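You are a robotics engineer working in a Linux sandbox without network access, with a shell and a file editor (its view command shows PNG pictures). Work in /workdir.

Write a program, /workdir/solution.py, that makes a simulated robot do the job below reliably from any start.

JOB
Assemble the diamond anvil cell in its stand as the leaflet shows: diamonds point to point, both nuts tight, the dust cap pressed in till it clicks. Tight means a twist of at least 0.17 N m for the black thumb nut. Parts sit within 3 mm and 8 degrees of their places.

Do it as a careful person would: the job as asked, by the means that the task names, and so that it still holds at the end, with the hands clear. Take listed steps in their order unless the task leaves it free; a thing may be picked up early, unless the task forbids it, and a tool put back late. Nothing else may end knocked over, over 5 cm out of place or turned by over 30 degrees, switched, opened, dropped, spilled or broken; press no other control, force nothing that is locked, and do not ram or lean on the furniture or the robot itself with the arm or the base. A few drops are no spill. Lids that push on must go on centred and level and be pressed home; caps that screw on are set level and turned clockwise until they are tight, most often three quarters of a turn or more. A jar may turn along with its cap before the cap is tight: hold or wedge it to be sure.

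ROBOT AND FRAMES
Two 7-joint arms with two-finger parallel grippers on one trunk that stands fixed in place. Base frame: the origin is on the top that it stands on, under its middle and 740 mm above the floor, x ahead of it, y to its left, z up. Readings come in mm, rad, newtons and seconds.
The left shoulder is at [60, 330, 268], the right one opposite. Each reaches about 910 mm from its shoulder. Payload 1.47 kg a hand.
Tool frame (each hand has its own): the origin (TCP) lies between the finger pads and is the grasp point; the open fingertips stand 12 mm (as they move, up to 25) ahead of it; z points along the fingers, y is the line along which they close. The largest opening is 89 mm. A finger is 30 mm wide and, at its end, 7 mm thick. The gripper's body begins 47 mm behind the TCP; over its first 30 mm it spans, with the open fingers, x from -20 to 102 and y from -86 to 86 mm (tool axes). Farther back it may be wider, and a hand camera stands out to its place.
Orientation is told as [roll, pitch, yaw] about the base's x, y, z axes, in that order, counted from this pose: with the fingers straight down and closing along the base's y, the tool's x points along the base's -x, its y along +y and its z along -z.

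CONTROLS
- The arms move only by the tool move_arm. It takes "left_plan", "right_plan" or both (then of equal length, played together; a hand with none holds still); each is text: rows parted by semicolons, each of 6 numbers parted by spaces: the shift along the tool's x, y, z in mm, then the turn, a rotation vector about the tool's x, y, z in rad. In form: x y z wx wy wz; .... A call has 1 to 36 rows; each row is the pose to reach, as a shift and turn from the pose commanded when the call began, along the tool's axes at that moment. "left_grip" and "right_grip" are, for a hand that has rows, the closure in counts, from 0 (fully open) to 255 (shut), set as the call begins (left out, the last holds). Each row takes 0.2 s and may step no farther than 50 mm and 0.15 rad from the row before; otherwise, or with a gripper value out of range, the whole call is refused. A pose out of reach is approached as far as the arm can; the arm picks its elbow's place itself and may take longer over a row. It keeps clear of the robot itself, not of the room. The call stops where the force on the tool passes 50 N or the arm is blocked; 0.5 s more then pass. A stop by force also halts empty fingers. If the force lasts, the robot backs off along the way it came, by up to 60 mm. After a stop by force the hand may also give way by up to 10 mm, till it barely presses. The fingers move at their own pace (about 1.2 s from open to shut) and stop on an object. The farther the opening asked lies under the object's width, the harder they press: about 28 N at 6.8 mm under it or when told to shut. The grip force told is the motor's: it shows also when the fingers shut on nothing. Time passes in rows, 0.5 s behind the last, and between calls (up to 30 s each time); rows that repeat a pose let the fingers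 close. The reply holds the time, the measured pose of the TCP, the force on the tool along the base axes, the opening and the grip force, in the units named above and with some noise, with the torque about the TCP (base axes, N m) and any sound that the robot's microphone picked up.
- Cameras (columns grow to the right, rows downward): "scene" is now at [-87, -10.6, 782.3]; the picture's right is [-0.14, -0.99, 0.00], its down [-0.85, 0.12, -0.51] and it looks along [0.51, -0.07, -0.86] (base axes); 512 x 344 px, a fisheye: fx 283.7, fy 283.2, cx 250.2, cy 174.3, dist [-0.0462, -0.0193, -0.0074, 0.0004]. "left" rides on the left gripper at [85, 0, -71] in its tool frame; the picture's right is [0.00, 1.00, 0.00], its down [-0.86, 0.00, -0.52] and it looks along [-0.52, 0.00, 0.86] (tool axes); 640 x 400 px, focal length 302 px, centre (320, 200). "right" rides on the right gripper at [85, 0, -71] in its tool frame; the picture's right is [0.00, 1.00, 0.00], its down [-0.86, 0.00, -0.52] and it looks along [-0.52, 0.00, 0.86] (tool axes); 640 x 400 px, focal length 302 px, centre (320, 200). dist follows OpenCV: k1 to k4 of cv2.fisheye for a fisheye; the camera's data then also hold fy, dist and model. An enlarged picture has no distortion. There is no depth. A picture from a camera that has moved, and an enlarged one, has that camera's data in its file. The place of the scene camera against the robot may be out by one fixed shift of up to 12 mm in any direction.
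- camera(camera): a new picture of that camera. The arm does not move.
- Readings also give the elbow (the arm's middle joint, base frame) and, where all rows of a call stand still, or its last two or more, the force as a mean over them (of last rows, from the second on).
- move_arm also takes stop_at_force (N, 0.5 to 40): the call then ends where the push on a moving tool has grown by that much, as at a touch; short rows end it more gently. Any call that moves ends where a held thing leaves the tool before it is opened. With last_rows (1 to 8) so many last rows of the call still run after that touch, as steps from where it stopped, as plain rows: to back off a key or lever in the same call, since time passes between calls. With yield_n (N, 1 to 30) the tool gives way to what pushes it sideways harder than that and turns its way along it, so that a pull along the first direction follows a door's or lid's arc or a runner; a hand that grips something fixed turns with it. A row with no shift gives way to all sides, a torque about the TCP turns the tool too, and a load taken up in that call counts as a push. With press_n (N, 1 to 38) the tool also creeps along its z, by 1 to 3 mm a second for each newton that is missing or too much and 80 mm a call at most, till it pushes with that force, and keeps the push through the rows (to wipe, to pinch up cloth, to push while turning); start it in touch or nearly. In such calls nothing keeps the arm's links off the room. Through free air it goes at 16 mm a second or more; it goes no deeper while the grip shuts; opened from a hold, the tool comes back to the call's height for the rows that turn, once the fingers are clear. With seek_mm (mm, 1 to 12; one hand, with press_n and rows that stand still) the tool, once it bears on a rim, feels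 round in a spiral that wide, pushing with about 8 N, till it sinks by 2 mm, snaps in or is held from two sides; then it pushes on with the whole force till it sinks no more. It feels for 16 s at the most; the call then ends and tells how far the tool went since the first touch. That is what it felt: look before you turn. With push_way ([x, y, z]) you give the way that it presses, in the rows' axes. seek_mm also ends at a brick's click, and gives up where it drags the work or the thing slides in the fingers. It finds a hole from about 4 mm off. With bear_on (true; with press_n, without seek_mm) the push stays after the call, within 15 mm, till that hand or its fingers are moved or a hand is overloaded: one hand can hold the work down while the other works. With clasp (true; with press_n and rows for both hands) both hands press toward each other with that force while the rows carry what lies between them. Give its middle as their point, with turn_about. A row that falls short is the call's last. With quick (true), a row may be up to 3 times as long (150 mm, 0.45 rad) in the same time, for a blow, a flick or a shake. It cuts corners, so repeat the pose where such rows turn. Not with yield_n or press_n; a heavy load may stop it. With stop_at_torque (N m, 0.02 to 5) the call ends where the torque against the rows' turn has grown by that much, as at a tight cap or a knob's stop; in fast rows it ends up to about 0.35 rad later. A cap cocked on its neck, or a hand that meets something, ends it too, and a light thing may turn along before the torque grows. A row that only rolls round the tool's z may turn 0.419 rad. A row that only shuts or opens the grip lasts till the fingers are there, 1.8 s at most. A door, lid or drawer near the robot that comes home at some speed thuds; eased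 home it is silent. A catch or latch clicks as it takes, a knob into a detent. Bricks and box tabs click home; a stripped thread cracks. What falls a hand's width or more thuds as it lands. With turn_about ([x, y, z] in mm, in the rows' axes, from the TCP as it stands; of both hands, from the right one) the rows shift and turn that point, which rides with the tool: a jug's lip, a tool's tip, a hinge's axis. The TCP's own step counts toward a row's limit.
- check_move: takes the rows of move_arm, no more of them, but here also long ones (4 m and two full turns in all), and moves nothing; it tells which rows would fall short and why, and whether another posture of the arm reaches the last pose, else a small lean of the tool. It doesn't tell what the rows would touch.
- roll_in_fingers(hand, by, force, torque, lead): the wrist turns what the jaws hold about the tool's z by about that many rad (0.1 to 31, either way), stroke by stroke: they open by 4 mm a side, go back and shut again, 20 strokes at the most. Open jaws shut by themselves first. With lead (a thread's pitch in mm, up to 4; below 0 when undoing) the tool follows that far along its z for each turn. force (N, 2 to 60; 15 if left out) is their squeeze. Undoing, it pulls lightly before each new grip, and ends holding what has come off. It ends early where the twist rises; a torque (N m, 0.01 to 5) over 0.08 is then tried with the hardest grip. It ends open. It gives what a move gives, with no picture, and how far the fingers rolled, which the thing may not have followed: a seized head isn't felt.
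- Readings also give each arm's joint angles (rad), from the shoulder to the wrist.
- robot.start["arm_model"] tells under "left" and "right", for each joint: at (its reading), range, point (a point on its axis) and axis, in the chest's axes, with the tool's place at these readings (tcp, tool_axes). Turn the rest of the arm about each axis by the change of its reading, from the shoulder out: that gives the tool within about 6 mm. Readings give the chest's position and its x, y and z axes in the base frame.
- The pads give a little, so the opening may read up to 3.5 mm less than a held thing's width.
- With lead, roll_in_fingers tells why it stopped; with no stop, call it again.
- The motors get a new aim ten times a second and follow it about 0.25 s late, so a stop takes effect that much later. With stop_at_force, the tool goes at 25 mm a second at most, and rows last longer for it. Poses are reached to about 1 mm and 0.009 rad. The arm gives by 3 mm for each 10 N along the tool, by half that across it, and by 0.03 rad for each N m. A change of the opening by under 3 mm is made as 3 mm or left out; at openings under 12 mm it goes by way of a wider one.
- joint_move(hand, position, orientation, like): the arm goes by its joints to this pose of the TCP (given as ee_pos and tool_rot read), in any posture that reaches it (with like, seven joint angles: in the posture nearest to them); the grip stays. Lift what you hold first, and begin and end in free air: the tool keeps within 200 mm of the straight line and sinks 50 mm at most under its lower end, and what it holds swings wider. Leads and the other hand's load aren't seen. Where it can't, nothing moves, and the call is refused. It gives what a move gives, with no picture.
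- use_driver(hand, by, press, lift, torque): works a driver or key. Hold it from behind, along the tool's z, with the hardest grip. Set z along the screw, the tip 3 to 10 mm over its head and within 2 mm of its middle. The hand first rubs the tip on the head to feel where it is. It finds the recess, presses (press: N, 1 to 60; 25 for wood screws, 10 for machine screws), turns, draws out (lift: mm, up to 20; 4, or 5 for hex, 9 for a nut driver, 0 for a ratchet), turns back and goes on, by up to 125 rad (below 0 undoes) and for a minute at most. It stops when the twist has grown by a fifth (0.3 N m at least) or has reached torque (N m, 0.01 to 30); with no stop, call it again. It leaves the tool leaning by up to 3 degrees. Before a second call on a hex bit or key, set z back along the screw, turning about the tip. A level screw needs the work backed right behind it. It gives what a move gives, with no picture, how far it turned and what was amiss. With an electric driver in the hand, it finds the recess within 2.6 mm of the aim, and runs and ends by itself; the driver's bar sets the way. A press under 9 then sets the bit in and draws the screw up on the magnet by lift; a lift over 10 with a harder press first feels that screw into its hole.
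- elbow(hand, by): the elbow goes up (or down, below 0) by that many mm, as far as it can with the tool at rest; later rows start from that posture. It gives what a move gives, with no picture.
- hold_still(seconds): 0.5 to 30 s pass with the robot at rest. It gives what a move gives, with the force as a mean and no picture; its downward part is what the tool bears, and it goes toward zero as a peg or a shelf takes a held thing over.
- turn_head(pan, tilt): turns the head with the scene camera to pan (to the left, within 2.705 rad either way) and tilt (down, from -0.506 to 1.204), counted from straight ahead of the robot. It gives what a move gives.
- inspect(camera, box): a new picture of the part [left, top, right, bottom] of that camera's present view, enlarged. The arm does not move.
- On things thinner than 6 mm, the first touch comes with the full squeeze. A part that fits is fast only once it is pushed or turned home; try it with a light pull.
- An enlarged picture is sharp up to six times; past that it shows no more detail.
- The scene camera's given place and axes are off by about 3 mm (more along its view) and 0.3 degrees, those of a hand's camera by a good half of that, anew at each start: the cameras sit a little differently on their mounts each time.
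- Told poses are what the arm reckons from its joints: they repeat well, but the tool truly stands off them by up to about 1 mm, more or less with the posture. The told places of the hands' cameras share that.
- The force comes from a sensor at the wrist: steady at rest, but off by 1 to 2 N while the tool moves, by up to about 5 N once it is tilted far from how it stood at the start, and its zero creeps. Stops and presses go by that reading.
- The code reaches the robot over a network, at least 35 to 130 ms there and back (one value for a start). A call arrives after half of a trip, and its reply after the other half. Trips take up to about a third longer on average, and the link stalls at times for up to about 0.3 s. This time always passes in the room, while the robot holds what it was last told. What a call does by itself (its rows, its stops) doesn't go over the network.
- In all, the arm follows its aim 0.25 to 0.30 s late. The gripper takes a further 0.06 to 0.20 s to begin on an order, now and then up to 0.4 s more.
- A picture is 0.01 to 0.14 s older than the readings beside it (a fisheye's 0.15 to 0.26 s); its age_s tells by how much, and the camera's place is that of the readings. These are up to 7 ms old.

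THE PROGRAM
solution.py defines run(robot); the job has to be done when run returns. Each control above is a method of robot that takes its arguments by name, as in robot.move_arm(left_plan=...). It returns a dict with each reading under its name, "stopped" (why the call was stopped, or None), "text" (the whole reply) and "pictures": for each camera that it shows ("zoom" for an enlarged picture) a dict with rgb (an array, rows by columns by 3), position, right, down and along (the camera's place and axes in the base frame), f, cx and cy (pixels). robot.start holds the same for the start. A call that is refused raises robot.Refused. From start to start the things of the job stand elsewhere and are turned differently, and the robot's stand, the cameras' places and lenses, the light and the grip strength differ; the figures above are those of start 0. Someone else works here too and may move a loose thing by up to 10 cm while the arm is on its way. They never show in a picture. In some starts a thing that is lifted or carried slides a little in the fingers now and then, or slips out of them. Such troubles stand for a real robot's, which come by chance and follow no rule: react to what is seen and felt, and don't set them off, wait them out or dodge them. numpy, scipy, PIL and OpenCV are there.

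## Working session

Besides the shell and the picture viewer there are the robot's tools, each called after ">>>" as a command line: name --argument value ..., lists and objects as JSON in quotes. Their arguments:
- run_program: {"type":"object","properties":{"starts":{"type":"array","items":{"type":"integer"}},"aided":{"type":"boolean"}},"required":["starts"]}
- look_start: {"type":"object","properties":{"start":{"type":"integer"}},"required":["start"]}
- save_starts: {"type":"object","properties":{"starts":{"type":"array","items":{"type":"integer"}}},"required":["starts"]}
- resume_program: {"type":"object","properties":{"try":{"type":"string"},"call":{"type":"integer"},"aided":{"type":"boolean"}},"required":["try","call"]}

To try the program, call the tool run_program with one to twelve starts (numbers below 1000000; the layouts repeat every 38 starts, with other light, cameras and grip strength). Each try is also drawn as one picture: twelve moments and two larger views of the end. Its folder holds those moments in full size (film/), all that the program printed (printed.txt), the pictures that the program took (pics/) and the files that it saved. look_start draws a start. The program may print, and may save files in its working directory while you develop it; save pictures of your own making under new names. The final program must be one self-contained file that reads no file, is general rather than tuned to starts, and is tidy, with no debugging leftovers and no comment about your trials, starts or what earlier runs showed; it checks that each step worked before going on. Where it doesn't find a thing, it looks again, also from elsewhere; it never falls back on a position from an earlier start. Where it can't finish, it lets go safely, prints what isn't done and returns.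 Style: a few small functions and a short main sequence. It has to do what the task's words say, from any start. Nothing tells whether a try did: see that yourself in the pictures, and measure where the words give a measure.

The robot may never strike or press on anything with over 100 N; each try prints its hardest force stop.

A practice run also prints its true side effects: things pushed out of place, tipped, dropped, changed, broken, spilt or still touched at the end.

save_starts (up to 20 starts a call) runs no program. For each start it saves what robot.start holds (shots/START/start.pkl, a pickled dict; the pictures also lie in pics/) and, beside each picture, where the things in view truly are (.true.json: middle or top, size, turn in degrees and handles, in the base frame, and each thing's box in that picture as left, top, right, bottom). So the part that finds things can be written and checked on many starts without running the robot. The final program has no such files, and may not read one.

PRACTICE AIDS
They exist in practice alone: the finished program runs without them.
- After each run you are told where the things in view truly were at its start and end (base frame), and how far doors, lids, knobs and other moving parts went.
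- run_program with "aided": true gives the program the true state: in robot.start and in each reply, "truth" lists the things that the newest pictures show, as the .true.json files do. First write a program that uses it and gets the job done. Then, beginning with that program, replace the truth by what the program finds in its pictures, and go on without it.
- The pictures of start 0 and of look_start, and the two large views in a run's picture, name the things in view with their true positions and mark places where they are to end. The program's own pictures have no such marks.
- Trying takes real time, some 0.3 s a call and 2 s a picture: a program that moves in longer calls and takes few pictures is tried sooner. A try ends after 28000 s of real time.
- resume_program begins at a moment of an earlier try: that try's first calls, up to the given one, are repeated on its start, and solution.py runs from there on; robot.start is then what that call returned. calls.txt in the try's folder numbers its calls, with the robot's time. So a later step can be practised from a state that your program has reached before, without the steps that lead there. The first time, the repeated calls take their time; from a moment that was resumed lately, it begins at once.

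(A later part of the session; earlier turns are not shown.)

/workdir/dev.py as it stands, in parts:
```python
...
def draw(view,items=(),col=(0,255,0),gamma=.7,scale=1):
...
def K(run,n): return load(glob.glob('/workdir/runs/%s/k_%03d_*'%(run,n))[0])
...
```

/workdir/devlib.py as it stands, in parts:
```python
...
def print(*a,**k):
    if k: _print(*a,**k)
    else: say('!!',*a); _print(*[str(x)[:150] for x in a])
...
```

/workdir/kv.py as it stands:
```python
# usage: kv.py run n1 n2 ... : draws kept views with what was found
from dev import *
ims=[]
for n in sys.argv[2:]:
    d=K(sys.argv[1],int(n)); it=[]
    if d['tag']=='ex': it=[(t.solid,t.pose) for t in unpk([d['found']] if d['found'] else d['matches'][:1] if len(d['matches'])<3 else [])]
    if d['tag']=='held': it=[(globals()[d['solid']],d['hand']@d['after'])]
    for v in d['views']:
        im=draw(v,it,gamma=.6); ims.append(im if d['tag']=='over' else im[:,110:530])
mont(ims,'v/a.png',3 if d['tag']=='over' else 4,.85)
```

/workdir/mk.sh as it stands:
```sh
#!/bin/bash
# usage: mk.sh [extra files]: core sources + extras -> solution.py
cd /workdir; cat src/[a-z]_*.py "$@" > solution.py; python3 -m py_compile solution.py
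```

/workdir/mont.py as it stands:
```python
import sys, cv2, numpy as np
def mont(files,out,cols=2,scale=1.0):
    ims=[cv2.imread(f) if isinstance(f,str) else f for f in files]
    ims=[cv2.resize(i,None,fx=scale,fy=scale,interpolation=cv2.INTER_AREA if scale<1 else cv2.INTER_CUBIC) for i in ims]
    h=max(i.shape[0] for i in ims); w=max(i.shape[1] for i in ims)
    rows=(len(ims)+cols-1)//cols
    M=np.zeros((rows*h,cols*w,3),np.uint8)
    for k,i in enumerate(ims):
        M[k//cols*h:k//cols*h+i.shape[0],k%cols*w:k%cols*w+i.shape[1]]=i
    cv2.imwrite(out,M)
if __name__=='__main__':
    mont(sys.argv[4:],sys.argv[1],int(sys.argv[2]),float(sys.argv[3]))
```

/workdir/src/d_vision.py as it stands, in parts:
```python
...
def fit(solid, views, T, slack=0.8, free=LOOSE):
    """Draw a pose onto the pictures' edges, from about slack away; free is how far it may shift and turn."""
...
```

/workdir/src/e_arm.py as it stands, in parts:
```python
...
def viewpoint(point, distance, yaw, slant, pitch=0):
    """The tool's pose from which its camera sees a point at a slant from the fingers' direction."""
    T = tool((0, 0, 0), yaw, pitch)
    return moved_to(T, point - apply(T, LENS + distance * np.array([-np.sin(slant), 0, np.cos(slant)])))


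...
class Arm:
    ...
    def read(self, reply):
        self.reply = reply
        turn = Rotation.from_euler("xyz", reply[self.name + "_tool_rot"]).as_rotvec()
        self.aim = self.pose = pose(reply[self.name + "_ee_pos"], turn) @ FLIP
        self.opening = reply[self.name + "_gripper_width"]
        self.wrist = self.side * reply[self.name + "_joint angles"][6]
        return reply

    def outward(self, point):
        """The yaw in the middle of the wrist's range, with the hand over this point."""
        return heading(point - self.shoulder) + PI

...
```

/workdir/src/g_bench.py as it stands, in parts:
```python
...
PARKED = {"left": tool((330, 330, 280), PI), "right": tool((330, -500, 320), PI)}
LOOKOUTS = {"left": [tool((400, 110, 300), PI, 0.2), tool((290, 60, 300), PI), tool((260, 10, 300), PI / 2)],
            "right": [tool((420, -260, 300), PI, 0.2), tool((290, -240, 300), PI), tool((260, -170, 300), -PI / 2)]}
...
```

```bash
cd /workdir && cat > x4.py <<'EOF'

def run(robot):
    np.set_printoptions(precision=2, suppress=True, linewidth=170)
    out=open('log.txt','w')
    arm=Arm(robot,'right')
    def st(tag):
        r=arm.reply
        print(tag,'t%.0f'%r['t'],np.round(r['right_ee_pos']),np.array(r['right_joint angles']),np.round(r['right_elbow']),(r['stopped'] or '')[:100],file=out,flush=True)
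    def go(T,tag):
        try: arm.go(T)
        except Trouble as e: print('!!',e,file=out)
        st(tag)
    def up():
        try:
            r=arm.read(robot.elbow(hand='right',by=300)); st('  elbow')
            if not hasattr(up,'s'): up.s=1; print(r['text'],file=out)
        except robot.Refused as e: print('refused',e,file=out)
    st('start')
    c=np.array([374,-76,25.])
    for mode in (0,1):
        for T in LOOKOUTS['right']:
            go(T,'look'); mode and up()
        for swing, distance, slant in ((-2.6, 210, 0.3), (-1.75, 320, 0.55), (-0.9, 210, 0.5), (0, 320, 0.25),(0.9, 210, 0.3), (1.75, 320, 0.55), (2.6, 210, 0.5)):
            go(viewpoint(c, distance, arm.outward(c) + swing, slant),'cal'); mode and up()
        go(PARKED['right'],'park'); mode and up()
        p=np.array([238,-404,37.])
        for s in (-.8,.8,0):
            go(viewpoint(p,240,arm.outward(p)+s,.5),'cap'); mode and up()
        go(PARKED['right'],'park'); up()
EOF
sed -i 's/^def run(robot):\n    np/XX/' x4.py; python3 - <<'EOF'
s=open('/workdir/x4.py').read()
s=s.replace("    arm=Arm(robot,'right')\n","    Arm(robot,'left').go(PARKED['left'])\n    arm=Arm(robot,'right')\n")
open('/workdir/x4.py','w').write(s)
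EOF
./mk.sh x4.py
```

```text
(no output)
```

>>> run_program --starts '[17]' --aided true

```text
start 17: the program ran to its end; ended at 117 s after 47 calls; force stops 0; side effects: none; picture: runs/018_start17/film.png
truly, at the start (base frame, mm): blue loading stand middle [374.0, -76.0, 13.0], turned -75.0 degrees; diamond anvil middle [337.0, -160.0, 8.0], turned 175.0 degrees; studded platen middle [386.0, 89.0, 46.0], turned 140.0 degrees; drilled platen middle [226.0, 173.0, 11.0], turned -76.0 degrees; copper gasket ring middle [263.0, -249.0, 15.0], turned 40.0 degrees; guide pin middle [382.0, -213.0, 38.0], turned 86.0 degrees; blue spring stack middle [421.0, -319.0, 7.0], turned -95.0 degrees; guide pin middle [379.0, -261.0, 38.0], turned 86.0 degrees; blue spring stack middle [428.0, -228.0, 5.0], turned 122.0 degrees; black thumb nut middle [376.0, -309.0, 16.0], turned 86.0 degrees; black thumb nut middle [389.0, -393.0, 11.0], turned -156.0 degrees; anvil cell leaflet middle [575.0, -45.0, 133.0], turned -92.0 degrees; sponge middle [511.0, -620.0, 126.0]; platen board middle [340.0, 109.0, 4.0], turned -94.0 degrees; lint-free cloth middle [318.0, -605.0, 111.0], its own corners [[408.0, -675.0, 111.0], [388.0, -519.0, 112.0], [232.0, -536.0, 113.0], [252.0, -692.0, 111.0]], 100% lying open; anvil board middle [313.0, -280.0, 11.0], turned -94.0 degrees
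truly, at the end (base frame, mm): blue loading stand middle [374.0, -76.0, 13.0], turned -75.0 degrees; brass rocker middle [211.0, -196.0, 10.0], turned 158.0 degrees; diamond anvil middle [337.0, -160.0, 8.0], turned 175.0 degrees; studded platen middle [386.0, 89.0, 46.0], turned 140.0 degrees; drilled platen middle [226.0, 173.0, 11.0], turned -76.0 degrees; diamond anvil middle [323.0, -257.0, 18.0], turned 86.0 degrees; copper gasket ring middle [263.0, -249.0, 15.0], turned 40.0 degrees; guide pin middle [382.0, -213.0, 38.0], turned 86.0 degrees; blue spring stack middle [421.0, -319.0, 7.0], turned -95.0 degrees; guide pin middle [379.0, -261.0, 38.0], turned 86.0 degrees; blue spring stack middle [428.0, -228.0, 5.0], turned 122.0 degrees; black thumb nut middle [376.0, -309.0, 16.0], turned 86.0 degrees; black thumb nut middle [389.0, -393.0, 11.0], turned -156.0 degrees; red dust cap middle [240.0, -399.0, 9.0], turned 172.0 degrees; lint-free cloth middle [318.0, -605.0, 111.0], its own corners [[408.0, -675.0, 111.0], [388.0, -519.0, 112.0], [232.0, -536.0, 113.0], [252.0, -692.0, 111.0]], 100% lying open; sponge middle [511.0, -620.0, 126.0]
```

```bash
cd /workdir && cat runs/018_start17/log.txt | cut -c1-220
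```

```text
start t0 [ 434. -397.  303.] [-1.07 -0.47  0.72  2.15  0.31  1.37  2.68] [  43. -227.  547.] 
look t12 [ 420. -260.  300.] [-0.18 -0.57  0.32  2.38  0.17  1.12  0.05] [ -52. -292.  541.] 
look t14 [ 290. -241.  300.] [-0.09 -0.88  0.3   2.49  0.23  1.5   0.09] [-131. -296.  494.] 
look t17 [ 260. -170.  300.] [ 0.43 -0.8   0.17  2.48  0.12  1.45 -1.03] [-101. -395.  510.] 
cal t24 [382. -54. 154.] [-0.76 -0.36  1.41  2.31  0.45  0.95  2.28] [  26. -226.  545.] 
cal t26 [ 413. -148.  227.] [-0.47 -0.38  0.85  2.29  0.32  1.13  1.28] [   9. -260.  553.] 
cal t29 [389. -79. 138.] [-0.33 -0.1   0.98  2.38  0.12  0.82  0.78] [  74. -289.  563.] 
cal t31 [370. -80. 265.] [-0.13 -0.36  0.72  2.2   0.24  1.23 -0.21] [  -1. -287.  556.] 
cal t34 [374. -99. 154.] [ 0.   -0.2   0.62  2.44  0.16  0.87 -1.07] [  43. -300.  564.] 
cal t36 [311. -23. 227.] [ 0.2  -0.3   0.64  2.29  0.19  1.1  -1.7 ] [   9. -309.  560.] 
cal t38 [359. -78. 138.] [ 0.24 -0.15  0.46  2.47  0.09  0.81 -2.65] [  58. -307.  565.] 
park t44 [ 331. -500.  320.] [-0.81 -0.56  0.19  2.28  0.1   1.42 -0.67] [  -9. -242.  544.] 
cap t48 [ 248. -432.  177.] [-0.98 -1.04  0.45  2.89  0.39  1.27  0.33] [ -49. -128.  458.] 
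cap t51 [ 266. -392.  176.] [-0.51 -0.96  0.2   2.9   0.18  1.2  -0.86] [-119. -218.  477.] 
cap t54 [ 266. -416.  177.] [-0.75 -0.95  0.33  2.88  0.29  1.2  -0.26] [ -81. -176.  480.] 
park t56 [ 330. -500.  320.] [-0.78 -0.56  0.16  2.28  0.09  1.41 -0.65] [ -13. -246.  544.] 
  elbow t56 [ 330. -500.  320.] [-0.78 -0.56  0.16  2.28  0.09  1.41 -0.65] [ -13. -245.  544.] 
t: 56.5
left_ee_pos: [329.8, 329.9, 280.3]
left_tool_rot: [0.002, 0.0, -3.138]
left_force: [0.2, -0.1, -0.1]
left_ft_torque: [0.02, 0.02, 0.01]
left_gripper_width: 88.8
left_grasp_force: 0.1
left_joint angles: [-0.003, -0.733, 0.002, 2.51, 0.003, 1.367, 0.0]
left_elbow: [-97.0, 329.1, 520.9]
right_ee_pos: [329.7, -500.3, 319.7]
right_tool_rot: [0.0, 0.003, 3.14]
right_force: [0.2, 0.2, -0.2]
right_ft_torque: [-0.04, 0.04, 0.0]
right_gripper_width: 88.8
right_grasp_force: 0.1
right_joint angles: [-0.784, -0.559, 0.164, 2.281, 0.091, 1.412, -0.654]
right_elbow: [-13.1, -245.1, 544.2]
right hand out of reach, approached as far as the arm can: row 1
chest position: [0.0, 0.2, 268.1]
chest axes: [[1.0, 0.0, 0.0], [0.0, 1.0, 0.0], [0.0, 0.0, 1.0]]
head pan, tilt: [-0.414, 1.201]
look t59 [ 420. -259.  300.] [-0.6  -0.7   0.63  2.37  0.43  1.19 -0.18] [ -51. -217.  520.] 
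  elbow t60 [ 420. -260.  300.] [-0.03 -0.55  0.2   2.39  0.08  1.11  0.12] [ -50. -317.  544.] 
look t62 [ 290. -240.  300.] [ 0.07 -0.84  0.2   2.5   0.15  1.47  0.2 ] [-125. -333.  501.] 
  elbow t63 [ 290. -240.  300.] [ 0.07 -0.84  0.2   2.5   0.15  1.47  0.2 ] [-125. -333.  502.] 
look t67 [ 260. -170.  300.] [ 0.6  -0.78  0.05  2.48  0.04  1.45 -0.94] [ -81. -422.  513.] 
  elbow t68 [ 260. -170.  300.] [ 0.6  -0.78  0.05  2.48  0.04  1.45 -0.94] [ -81. -422.  513.] 
cal t74 [381. -53. 156.] [-0.23 -0.1   0.93  2.33  0.1   0.88  2.55] [  73. -290.  563.] 
  elbow t75 [381. -53. 156.] [-0.23 -0.1   0.93  2.33  0.1   0.88  2.55] [  73. -290.  563.] 
cal t77 [ 413. -148.  226.] [-0.21 -0.3   0.62  2.3   0.2   1.09  1.38] [  21. -290.  560.] 
  elbow t78 [ 413. -148.  226.] [-0.21 -0.3   0.63  2.3   0.2   1.09  1.38] [  21. -290.  560.] 
cal t81 [389. -79. 138.] [-0.06 -0.07  0.7   2.38  0.07  0.81  0.82] [  80. -297.  563.] 
  elbow t82 [389. -79. 138.] [-0.06 -0.07  0.7   2.38  0.07  0.81  0.82] [  80. -297.  563.] 
cal t84 [370. -80. 264.] [ 0.09 -0.31  0.53  2.21  0.16  1.21 -0.15] [  12. -307.  561.] 
  elbow t85 [370. -80. 264.] [ 0.09 -0.31  0.53  2.21  0.16  1.21 -0.15] [  12. -307.  561.] 
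cal t87 [374. -99. 154.] [ 0.19 -0.18  0.43  2.44  0.1   0.87 -1.02] [  50. -309.  565.] 
  elbow t88 [374. -99. 155.] [ 0.19 -0.18  0.43  2.44  0.1   0.87 -1.02] [  50. -309.  565.] 
cal t90 [312. -23. 227.] [ 0.4  -0.27  0.45  2.3   0.13  1.09 -1.65] [  21. -322.  563.] 
  elbow t91 [312. -23. 227.] [ 0.4  -0.27  0.45  2.3   0.13  1.08 -1.65] [  21. -322.  563.] 
cal t94 [358. -77. 138.] [ 0.42 -0.13  0.28  2.46  0.05  0.82 -2.62] [  65. -312.  565.] 
  elbow t95 [358. -77. 138.] [ 0.42 -0.13  0.28  2.46  0.05  0.82 -2.62] [  64. -312.  565.] 
park t101 [ 329. -501.  319.] [-0.66 -0.55  0.07  2.29  0.04  1.4  -0.6 ] [ -24. -261.  545.] 
  elbow t102 [ 330. -501.  319.] [-0.66 -0.55  0.07  2.29  0.04  1.4  -0.61] [ -24. -261.  545.] 
cap t105 [ 249. -432.  177.] [-0.86 -1.    0.34  2.9   0.31  1.23  0.42] [ -70. -151.  468.] 
  elbow t106 [ 249. -431.  177.] [-0.77 -0.98  0.26  2.9   0.23  1.21  0.48] [ -84. -171.  474.] 
cap t110 [ 266. -392.  176.] [-0.28 -0.95 -0.01  2.91 -0.01  1.18 -0.68] [-140. -274.  481.] 
  elbow t110 [ 266. -392.  176.] [-0.28 -0.95 -0.01  2.91 -0.01  1.18 -0.68] [-140. -274.  481.] 
cap t113 [ 266. -415.  177.] [-0.52 -0.91  0.12  2.88  0.1   1.17 -0.09] [-109. -226.  490.] 
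  elbow t114 [ 266. -415.  177.] [-0.52 -0.91  0.12  2.88  0.1   1.17 -0.09] [-109. -226.  490.] 
park t116 [ 330. -500.  320.] [-0.5  -0.55 -0.04  2.28 -0.02  1.41 -0.53] [ -36. -280.  545.] 
  elbow t117 [ 330. -500.  320.] [-0.5  -0.55 -0.04  2.28 -0.02  1.41 -0.53] [ -37. -280.  545.] 
```

```bash
cd /workdir && sed -n 62,90p runs/017_start17/calls.txt | tr '\n' ';'; echo; ls runs/017_start17 | grep -v -E '^k_|^state'; W=200 ./lg 017_start2 'look round' | grep -E '!!|pick_up|set_down|look .*cost|^==' | cut -c1-170 | head -70
```

```text
62 120.4 s inspect;63 121.0 s check_move;64 125.2 s move_arm;65 125.3 s inspect;66 125.4 s check_move;67 129.4 s move_arm;68 129.5 s inspect;69 130.3 s check_move;70 135.1 s move_arm;71 138.1 s move_arm;72 139.7 s move_arm;73 142.2 s move_arm;74 142.2 s camera;75 144.5 s move_arm;76 144.6 s camera;77 148.6 s move_arm;78 148.7 s camera;79 152.5 s move_arm;80 155.5 s move_arm;81 155.6 s camera;82 157.8 s move_arm;83 157.9 s camera;84 161.9 s move_arm;85 162.0 s camera;86 164.7 s check_move;87 170.5 s move_arm;88 171.7 s move_arm;89 174.9 s move_arm;90 176.5 s move_arm;
calls.txt
film
film.png
log.txt
pics
printed.txt
solution.py
== step 0 STUDDED call 122 t 255.2 real 312 cpu 70
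 pick_up left cost 0.3 [275.1 155.8 36.9] lean [-0.3 -0.1] yaw 92 hold phi 0 at [ 0. 0. 28.3] w48 direct True 0s
== step 0 STUDDED call 146 t 318.7 real 434 cpu 71
 pick_up right cost 0.2 [202.1 -49.1 47.4] lean [-0.1 -0.1] yaw -162 hold phi 0 at [ 0. 0. 28.3] w48 direct True 0s
== step 0 STUDDED call 170 t 362.3 real 515 cpu 73
== step 1 ROCKER call 176 t 368.9 real 523 cpu 74
 pick_up right cost 1.6 [ 133.9 -148.2 31.6] lean [ -4.9 -36.7] yaw 172 hold phi 0 at [ 0. 0. 26.5] w22 direct True 1s
== step 1 ROCKER call 197 t 406.6 real 575 cpu 76
== step 2 ANVIL call 203 t 413.2 real 583 cpu 77
 pick_up right cost 0.1 [ 239.9 -170.6 40.7] lean [0. 0.] yaw -135 hold phi 0 at [ 0. 0. 25.5] w16 direct True 1s
== step 2 ANVIL call 224 t 446.9 real 624 cpu 80
== step 3 GASKET call 230 t 453.6 real 632 cpu 81
 pick_up right cost 2.3 [ 153.7 -213.4 38.8] lean [-12.5 8.3] yaw -124 hold phi 15 at [ 9.4 0. 22. ] w24 direct True 5s
== step 3 GASKET call 265 t 493.8 real 688 cpu 88
== step 4 ANVIL call 271 t 500.5 real 696 cpu 90
 pick_up right cost 0.2 [ 256.6 -235.4 44.8] lean [0. 0.] yaw -151 hold phi 0 at [ 0. 0. 25.5] w16 direct True 1s
== step 4 ANVIL call 292 t 535.1 real 739 cpu 92
== step 5 PIN call 298 t 541.4 real 747 cpu 93
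 pick_up right cost 0.5 [ 317. -193.2 81.2] lean [0. 0.] yaw -157 hold phi 0 at [ 0. 0. 43.2] w8 direct True 1s
== step 5 PIN call 319 t 575.1 real 789 cpu 95
== step 6 PIN call 325 t 582.2 real 797 cpu 95
 pick_up right cost 0.5 [ 312.1 -241. 81.1] lean [0. 0.] yaw -166 hold phi 0 at [ 0. 0. 43.2] w8 direct True 1s
== step 6 PIN call 346 t 618.2 real 843 cpu 97
== step 7 DRILLED call 352 t 627.2 real 853 cpu 97
 pick_up left cost 2.3 [171.3 172.5 31.8] lean [ 9.4 -17.7] yaw 42 hold phi 15 at [ 1.8 0. 26.6] w48 direct True 1s
== step 7 DRILLED call 382 t 683.2 real 985 cpu 99
!! drilled platen: it is not in sight
== step 7 DRILLED call 409 t 734.2 real 1037 cpu 103
 pick_up right cost 40.8 [237.3 -11.4 21.2] lean [-40.8 -15.8] yaw 108 hold phi 45 at [ 4.1 0. 26.3] w48 direct True 0s
!! drilled platen: the right arm stopped in row 30 (right hand): the force on the tool passed its limit at 61 N (the readings are from after the stop)
== step 7 DRILLED call 443 t 800.0 real 1107 cpu 110
 pick_up right cost 41.2 [167.7 -88.8 18.3] lean [ 12.8 -38.2] yaw -162 hold phi 45 at [ 4.1 0. 24.8] w48 direct True 0s
!! drilled platen: the right arm stopped in row 18 (right hand): the force on the tool passed its limit at 50 N (the readings are from after the stop)
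!! drilled platen: the right arm stopped in row 7 (right hand): the arm was blocked (upper arm on something outside)
!! drilled platen: the right arm stopped in row 3 (right hand): the arm was blocked (upper arm on something outside)
!! drilled platen: the right arm stopped in row 3 (right hand): the arm was blocked (upper arm on something outside)
```

View /workdir/runs/018_start17/film.png

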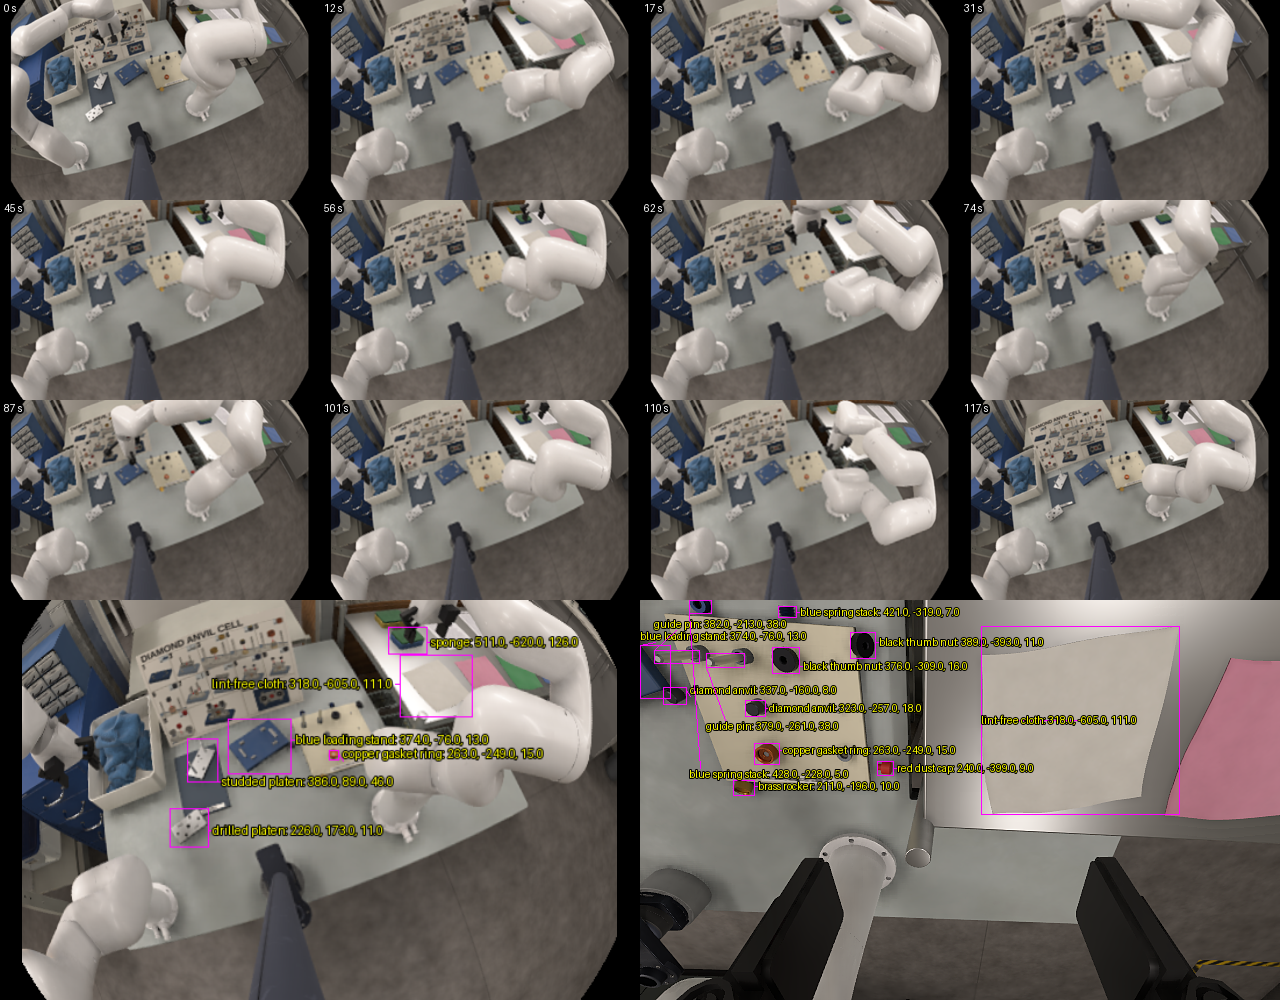

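```bash
cd /workdir && cat > x5.py <<'EOF'

def run(robot):
    print("\n".join(l for l in robot.start["text"].split("\n") if not l.startswith(("left_","chest","head"))))
EOF
./mk.sh x5.py; grep -n -B3 '!!' runs/017_start15/log.txt | grep -A3 -B3 -E 'short|blocked' | cut -c1-200 | head -24
```

```text
123-      #429 move_arm {'press_n': 8, 'seek_mm': 3} [326.8, -27.8, 106.6] F [-0.2, 1.0, 6.6] w 7.6 {'the right tool went since the first touch': [0.0, -2.5, 0.1]}
124:!! guide pin: it does not go into its seat
--
131-      no: right hand would fall short: row 7, 8, 9, 10 (row 7: the arm would meet the robot's body; short by 30.0 mm and 0.227 rad; another posture of
132-    set_down right cost 13.1 [186.8 108.5  28.5] lean [35.  60.6] yaw -30  0s
133-      #439 move_arm {} [183.9, 104.0, 96.2] F [1.4, 0.7, -1.0] w 7.6 {'stopped': 'stopped in row 19 (right hand): the arm was blocked (forearm on something outside); the commanded pose is now the 
134:!! guide pin: the right arm stopped in row 19 (right hand): the arm was blocked (forearm on something outside); the commanded pose is now the measured one
--
141-      #446 move_arm {} [115.2, 114.2, 23.5] F [-0.4, 0.9, -1.5] w 13.6 {'hardest press of base, trunk or arm so far': '33 N', 'stops so far': 1}
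142-      #447 move_arm {} [115.4, 114.2, 43.6] F [-0.2, 0.6, -1.8] w 13.6 {'hardest press of base, trunk or arm so far': '33 N', 'stops so far': 1}
143-      #448 move_arm {} [309.2, -448.4, 318.7] F [0.0, 0.3, -0.5] w 13.6 {'hardest press of base, trunk or arm so far': '33 N', 'stops so far': 1}
144:!! guide pin: the right arm fell short
145-      #449 move_arm {} [330.2, -499.7, 319.0] F [0.1, -0.1, -0.2] w 13.6 {'hardest press of base, trunk or arm so far': '33 N', 'stops so far': 1}
146:!! Not done: guide pin
147:!! Not done: guide pin
```

>>> resume_program --try "017_start17" --call 70 --aided true

```text
start 17: the program ran to its end; ended at 135 s after 0 calls; force stops 0; side effects: none; picture: runs/019_start17/film.png
truly, at the start (base frame, mm): blue loading stand middle [374.0, -76.0, 13.0], turned -75.0 degrees; diamond anvil middle [337.0, -160.0, 8.0], turned 175.0 degrees; studded platen middle [386.0, 89.0, 46.0], turned 140.0 degrees; drilled platen middle [226.0, 173.0, 11.0], turned -76.0 degrees; copper gasket ring middle [263.0, -249.0, 15.0], turned 40.0 degrees; guide pin middle [382.0, -213.0, 38.0], turned 86.0 degrees; blue spring stack middle [421.0, -319.0, 7.0], turned -95.0 degrees; guide pin middle [379.0, -261.0, 38.0], turned 86.0 degrees; blue spring stack middle [428.0, -228.0, 5.0], turned 122.0 degrees; black thumb nut middle [376.0, -309.0, 16.0], turned 86.0 degrees; black thumb nut middle [389.0, -393.0, 11.0], turned -156.0 degrees; anvil cell leaflet middle [575.0, -45.0, 133.0], turned -92.0 degrees; sponge middle [511.0, -620.0, 126.0]; platen board middle [340.0, 109.0, 4.0], turned -94.0 degrees; lint-free cloth middle [318.0, -605.0, 111.0], its own corners [[408.0, -675.0, 111.0], [388.0, -519.0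, 112.0], [232.0, -536.0, 113.0], [252.0, -692.0, 111.0]], 100% lying open; anvil board middle [313.0, -280.0, 11.0], turned -94.0 degrees
truly, at the end (base frame, mm): blue loading stand middle [374.0, -76.0, 13.0], turned -75.0 degrees; brass rocker middle [211.0, -196.0, 10.0], turned 158.0 degrees; diamond anvil middle [337.0, -160.0, 8.0], turned 175.0 degrees; studded platen middle [386.0, 89.0, 46.0], turned 140.0 degrees; drilled platen middle [226.0, 173.0, 11.0], turned -76.0 degrees; diamond anvil middle [323.0, -257.0, 18.0], turned 86.0 degrees; copper gasket ring middle [263.0, -249.0, 15.0], turned 40.0 degrees; guide pin middle [382.0, -213.0, 38.0], turned 86.0 degrees; blue spring stack middle [421.0, -319.0, 7.0], turned -95.0 degrees; guide pin middle [379.0, -261.0, 38.0], turned 86.0 degrees; blue spring stack middle [428.0, -228.0, 5.0], turned 122.0 degrees; black thumb nut middle [376.0, -309.0, 16.0], turned 86.0 degrees; black thumb nut middle [389.0, -393.0, 11.0], turned -156.0 degrees; red dust cap middle [240.0, -399.0, 9.0], turned 172.0 degrees; lint-free cloth middle [318.0, -605.0, 111.0], its own corners [[408.0, -675.0, 111.0], [388.0, -519.0, 112.0], [232.0, -536.0, 113.0], [252.0, -692.0, 111.0]], 100% lying open; anvil board middle [313.0, -280.0, 11.0], turned -94.0 degrees
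t: 135.1
right_ee_pos: [258.5, -428.6, 149.9]
right_tool_rot: [0.0, 0.005, 2.121]
right_force: [13.9, 6.0, 1.3]
right_mean force: [14.97, 6.19, 1.07]
right_ft_torque: [-0.11, 0.23, 0.13]
right_gripper_width: 85.5
right_grasp_force: 0.1
right_joint angles: [-1.002, -0.998, 0.555, 2.934, 0.499, 1.175, 0.138]
right_elbow: [-37.0, -128.2, 464.1]
right joints allow a turn about the tool's z of: [2.618, -4.712]
```

```bash
cd /workdir && export OMP_NUM_THREADS=1 OPENBLAS_NUM_THREADS=1 && grep -E 'in hand' runs/017_start*/log.txt | sed 's/runs.017_start//; s/.log.txt://' | cut -c1-140; python3 kv.py 017_start15 36 46 56 37
```

```text
1  in hand k16 [ 0.   0.1 -0.3] [-0.   0.1 -0.1] err [ 0.2 -0.7 -0.1] true t0 STUDDED:154/0.77
1  in hand k20 [-0.3 -0.1 -0. ] [ 0.3  0.1 -0. ] err [-0.4 -0.   0.4] true t1 ROCKER:83/0.82
1  in hand k24 [-0.1  0.1  0.1] [-0.2  0.2  0. ] err [-0.5 -0.5  0.6] true t0 ANVIL:62/0.88
1  in hand k31 [-0.2 -0.1  0.3] [ 0.1 -0.1 -0. ] err [ 1.  -0.6 -0.5] true t15 GASKET:79/0.68
1  in hand k35 [-0.3  0.1  0.5] [0.1 0.2 0. ] err [-0.2 -0.3  0.5] true t180 ANVIL:45/0.82
1  in hand k39 [ 0.3 -0.1 -0.6] [ 0.2 -0.  -0. ] err [ 0.3 -0.3  1. ] true t1 PIN:31/0.79
1  in hand k43 [ 0.8 -0.1 -1. ] [-0.2 -0.5 -0. ] err [-0.4  0.2  2.1] true t0 PIN:32/0.82
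1  in hand k47 [-0.2 -0.3 -0.2] [ 0.2  0.3 -0.3] err [ 0.1 -0.2  0.6] true t0 DRILLED:118/0.81
15  in hand k16 [ 0.2 -0.2  0.2] [ 0.  -0.1 -0.2] err [-0.4  0.2  0. ] true t0 STUDDED:125/0.69
15  in hand k20 [ 0.1 -0.  -0.4] [ 0.1 -0.2 -0. ] err [-0.3  0.6  0.5] true t0 ROCKER:84/0.84
15  in hand k24 [-0.3 -0.2 -0.1] [-0.7  0.2 -0. ] err [-0.1  0.7  0.2] true t0 ANVIL:57/0.86
15  in hand k28 [-0.4  0.1  0.3] [-0.  -0.3  0. ] err [-0.3 -0.2  0.5] true t0 GASKET:115/0.78
15  in hand k32 [-0.2 -0.2 -0.2] [-0.2  0.1  0. ] err [-0.5  0.3 -0. ] true t180 ANVIL:41/0.83
15  in hand k36 [-4.5 -0.5  1.1] [-1.  10.6 -0.3] err [ 2.  -4.8 -1.3] true t1 PIN:35/0.77
15  in hand k46 [-5.1 -0.4  1.7] [-1.2 10.8 -0.3] err [ 1.9 -4.5 -2.3] true t1 PIN:36/0.78
15  in hand k56 [-4.4 -0.6  1.1] [-1. 10.  0.] err [ 1.9 -4.2 -1. ] true t1 PIN:36/0.79
17  in hand k18 [-0.1 -0.3 -0.2] [-0.1 -0.   0.1] err [ 0.3  0.2 -0. ] true t1 STUDDED:150/0.75
17  in hand k28 [ 0.1 -0.1  0.3] [-0.1  0.1 -0. ] err [-0.3  0.1  0.4] true t15 ROCKER:110/0.91
17  in hand k34 [ 0.6 -0.4 -0.3] [-0.2  0.1  0. ] err [-0.1 -0.  -0.3] true t1 ANVIL:61/0.90
17  in hand k38 [ 0.2 -0.2 -0. ] [-0.  -0.1  0. ] err [-0.1 -0.2  0.1] true t0 GASKET:123/0.82
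17  in hand k42 [ 0.5 -0.2 -0.3] [ 0.  -0.1  0. ] err [ 0.   0.1 -0. ] true t180 ANVIL:49/0.94
17  in hand k46 [-0.  -0.1  0.2] [0.1 0.3 0. ] err [ 0.4 -0.2  0.3] true t1 PIN:37/0.88
17  in hand k50 [-0.1 -0.3  0.3] [0.5 0.2 0. ] err [-0.3  0.2 -0.3] true t1 PIN:37/0.83
17  in hand k54 [ 0.4 -0.2  0.1] [0.3 0.  0.1] err [ 0.2 -0.2 -0.1] true t1 DRILLED:139/0.89
2  in hand k16 [-0.1 -0.5 -0.1] [-0.4 -0.2  0.2] err [-0.4  0.1  0.1] true t0 STUDDED:166/0.80
2  in hand k19 [ 0.  -0.4 -0.3] [ 0.1 -0.1  0.2] err [0.7 0.8 0.1] true t0 STUDDED:150/0.75
2  in hand k23 [ 0.4 -0.5 -0.2] [ 0.4 -0.4 -0. ] err [0.3 0.5 0.6] true t1 ROCKER:91/0.89
2  in hand k27 [ 0.5 -0.4 -0. ] [ 0.  -0.2 -0. ] err [ 0.3  0.1 -0. ] true t0 ANVIL:62/0.89
2  in hand k31 [ 0.1 -0.2 -0.1] [-0.4  0.1  0.1] err [-0.3  0.   0.3] true t15 GASKET:91/0.76
2  in hand k35 [ 0.4 -0.2 -0.2] [-0.1 -0.3  0. ] err [0.2 0.3 0.8] true t180 ANVIL:48/0.93
2  in hand k39 [0.3 0.1 0.2] [-0.6  0.1 -0. ] err [-0.3  0.4 -0.4] true t1 PIN:44/0.91
2  in hand k43 [ 0.1 -0.3  0.1] [0.2 0.5 0. ] err [-0.   0.1 -0.7] true t1 PIN:39/0.87
2  in hand k47 [-0.   0.2 -0.4] [-0.1 -0.2  0.3] err [ 0.1 -0.8  0.2] true t15 DRILLED:122/0.90
```

View /workdir/v/a.png

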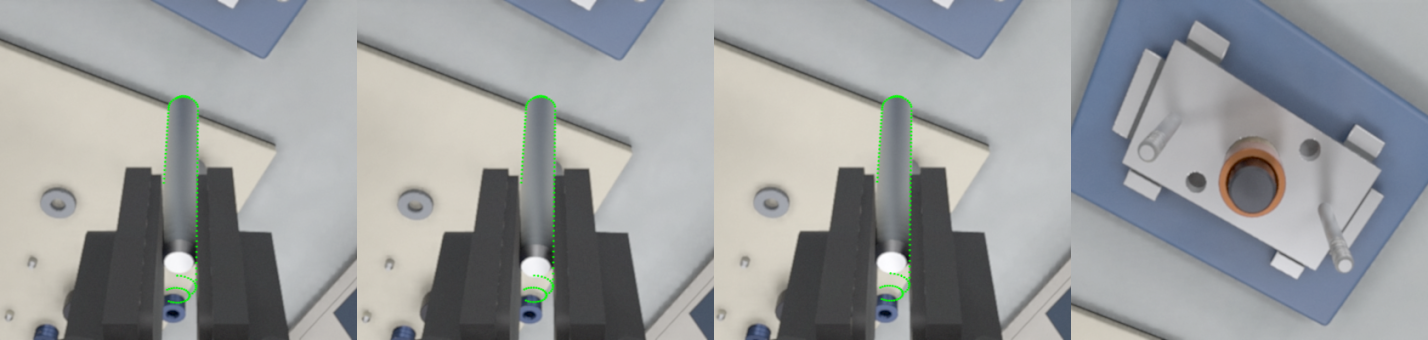

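```bash
cd /workdir && export OMP_NUM_THREADS=1 OPENBLAS_NUM_THREADS=1 && cat > t17.py <<'EOF'
from dev import *
ims=[]
for run,n in (('017_start15',36),('017_start1',43),('017_start2',39),('017_start17',46)):
    d=K(run,n); v=d['views'][0]; s=globals()[d['solid']]
    m=fit(s,[v],d['hand']@d['before'],0.7,(1,1,1,.02,.02,.02)); print(m.score,m.share,d['width'],v.f,v.rgb.shape)
    im=draw(v,[(s,m.pose)],gamma=.6,scale=2); mask=cv2.resize(v.clear,None,fx=2,fy=2,interpolation=0)==0
    im[mask,2]=np.minimum(255,im[mask,2].astype(int)+60); ims.append(im[180:760,500:780])
mont(ims,'v/a.png',4,1)
EOF
python3 t17.py
```

```text
23.643062813237428 0.6605708660292346 8.0 731.5 (400, 640, 3)
32.45905396997731 0.8182521075402223 8.0 710.0 (400, 640, 3)
44.03338617294735 0.9104764309209971 8.1 710.0 (400, 640, 3)
36.83124524197488 0.8842204240941918 7.6 685.8 (400, 640, 3)
```

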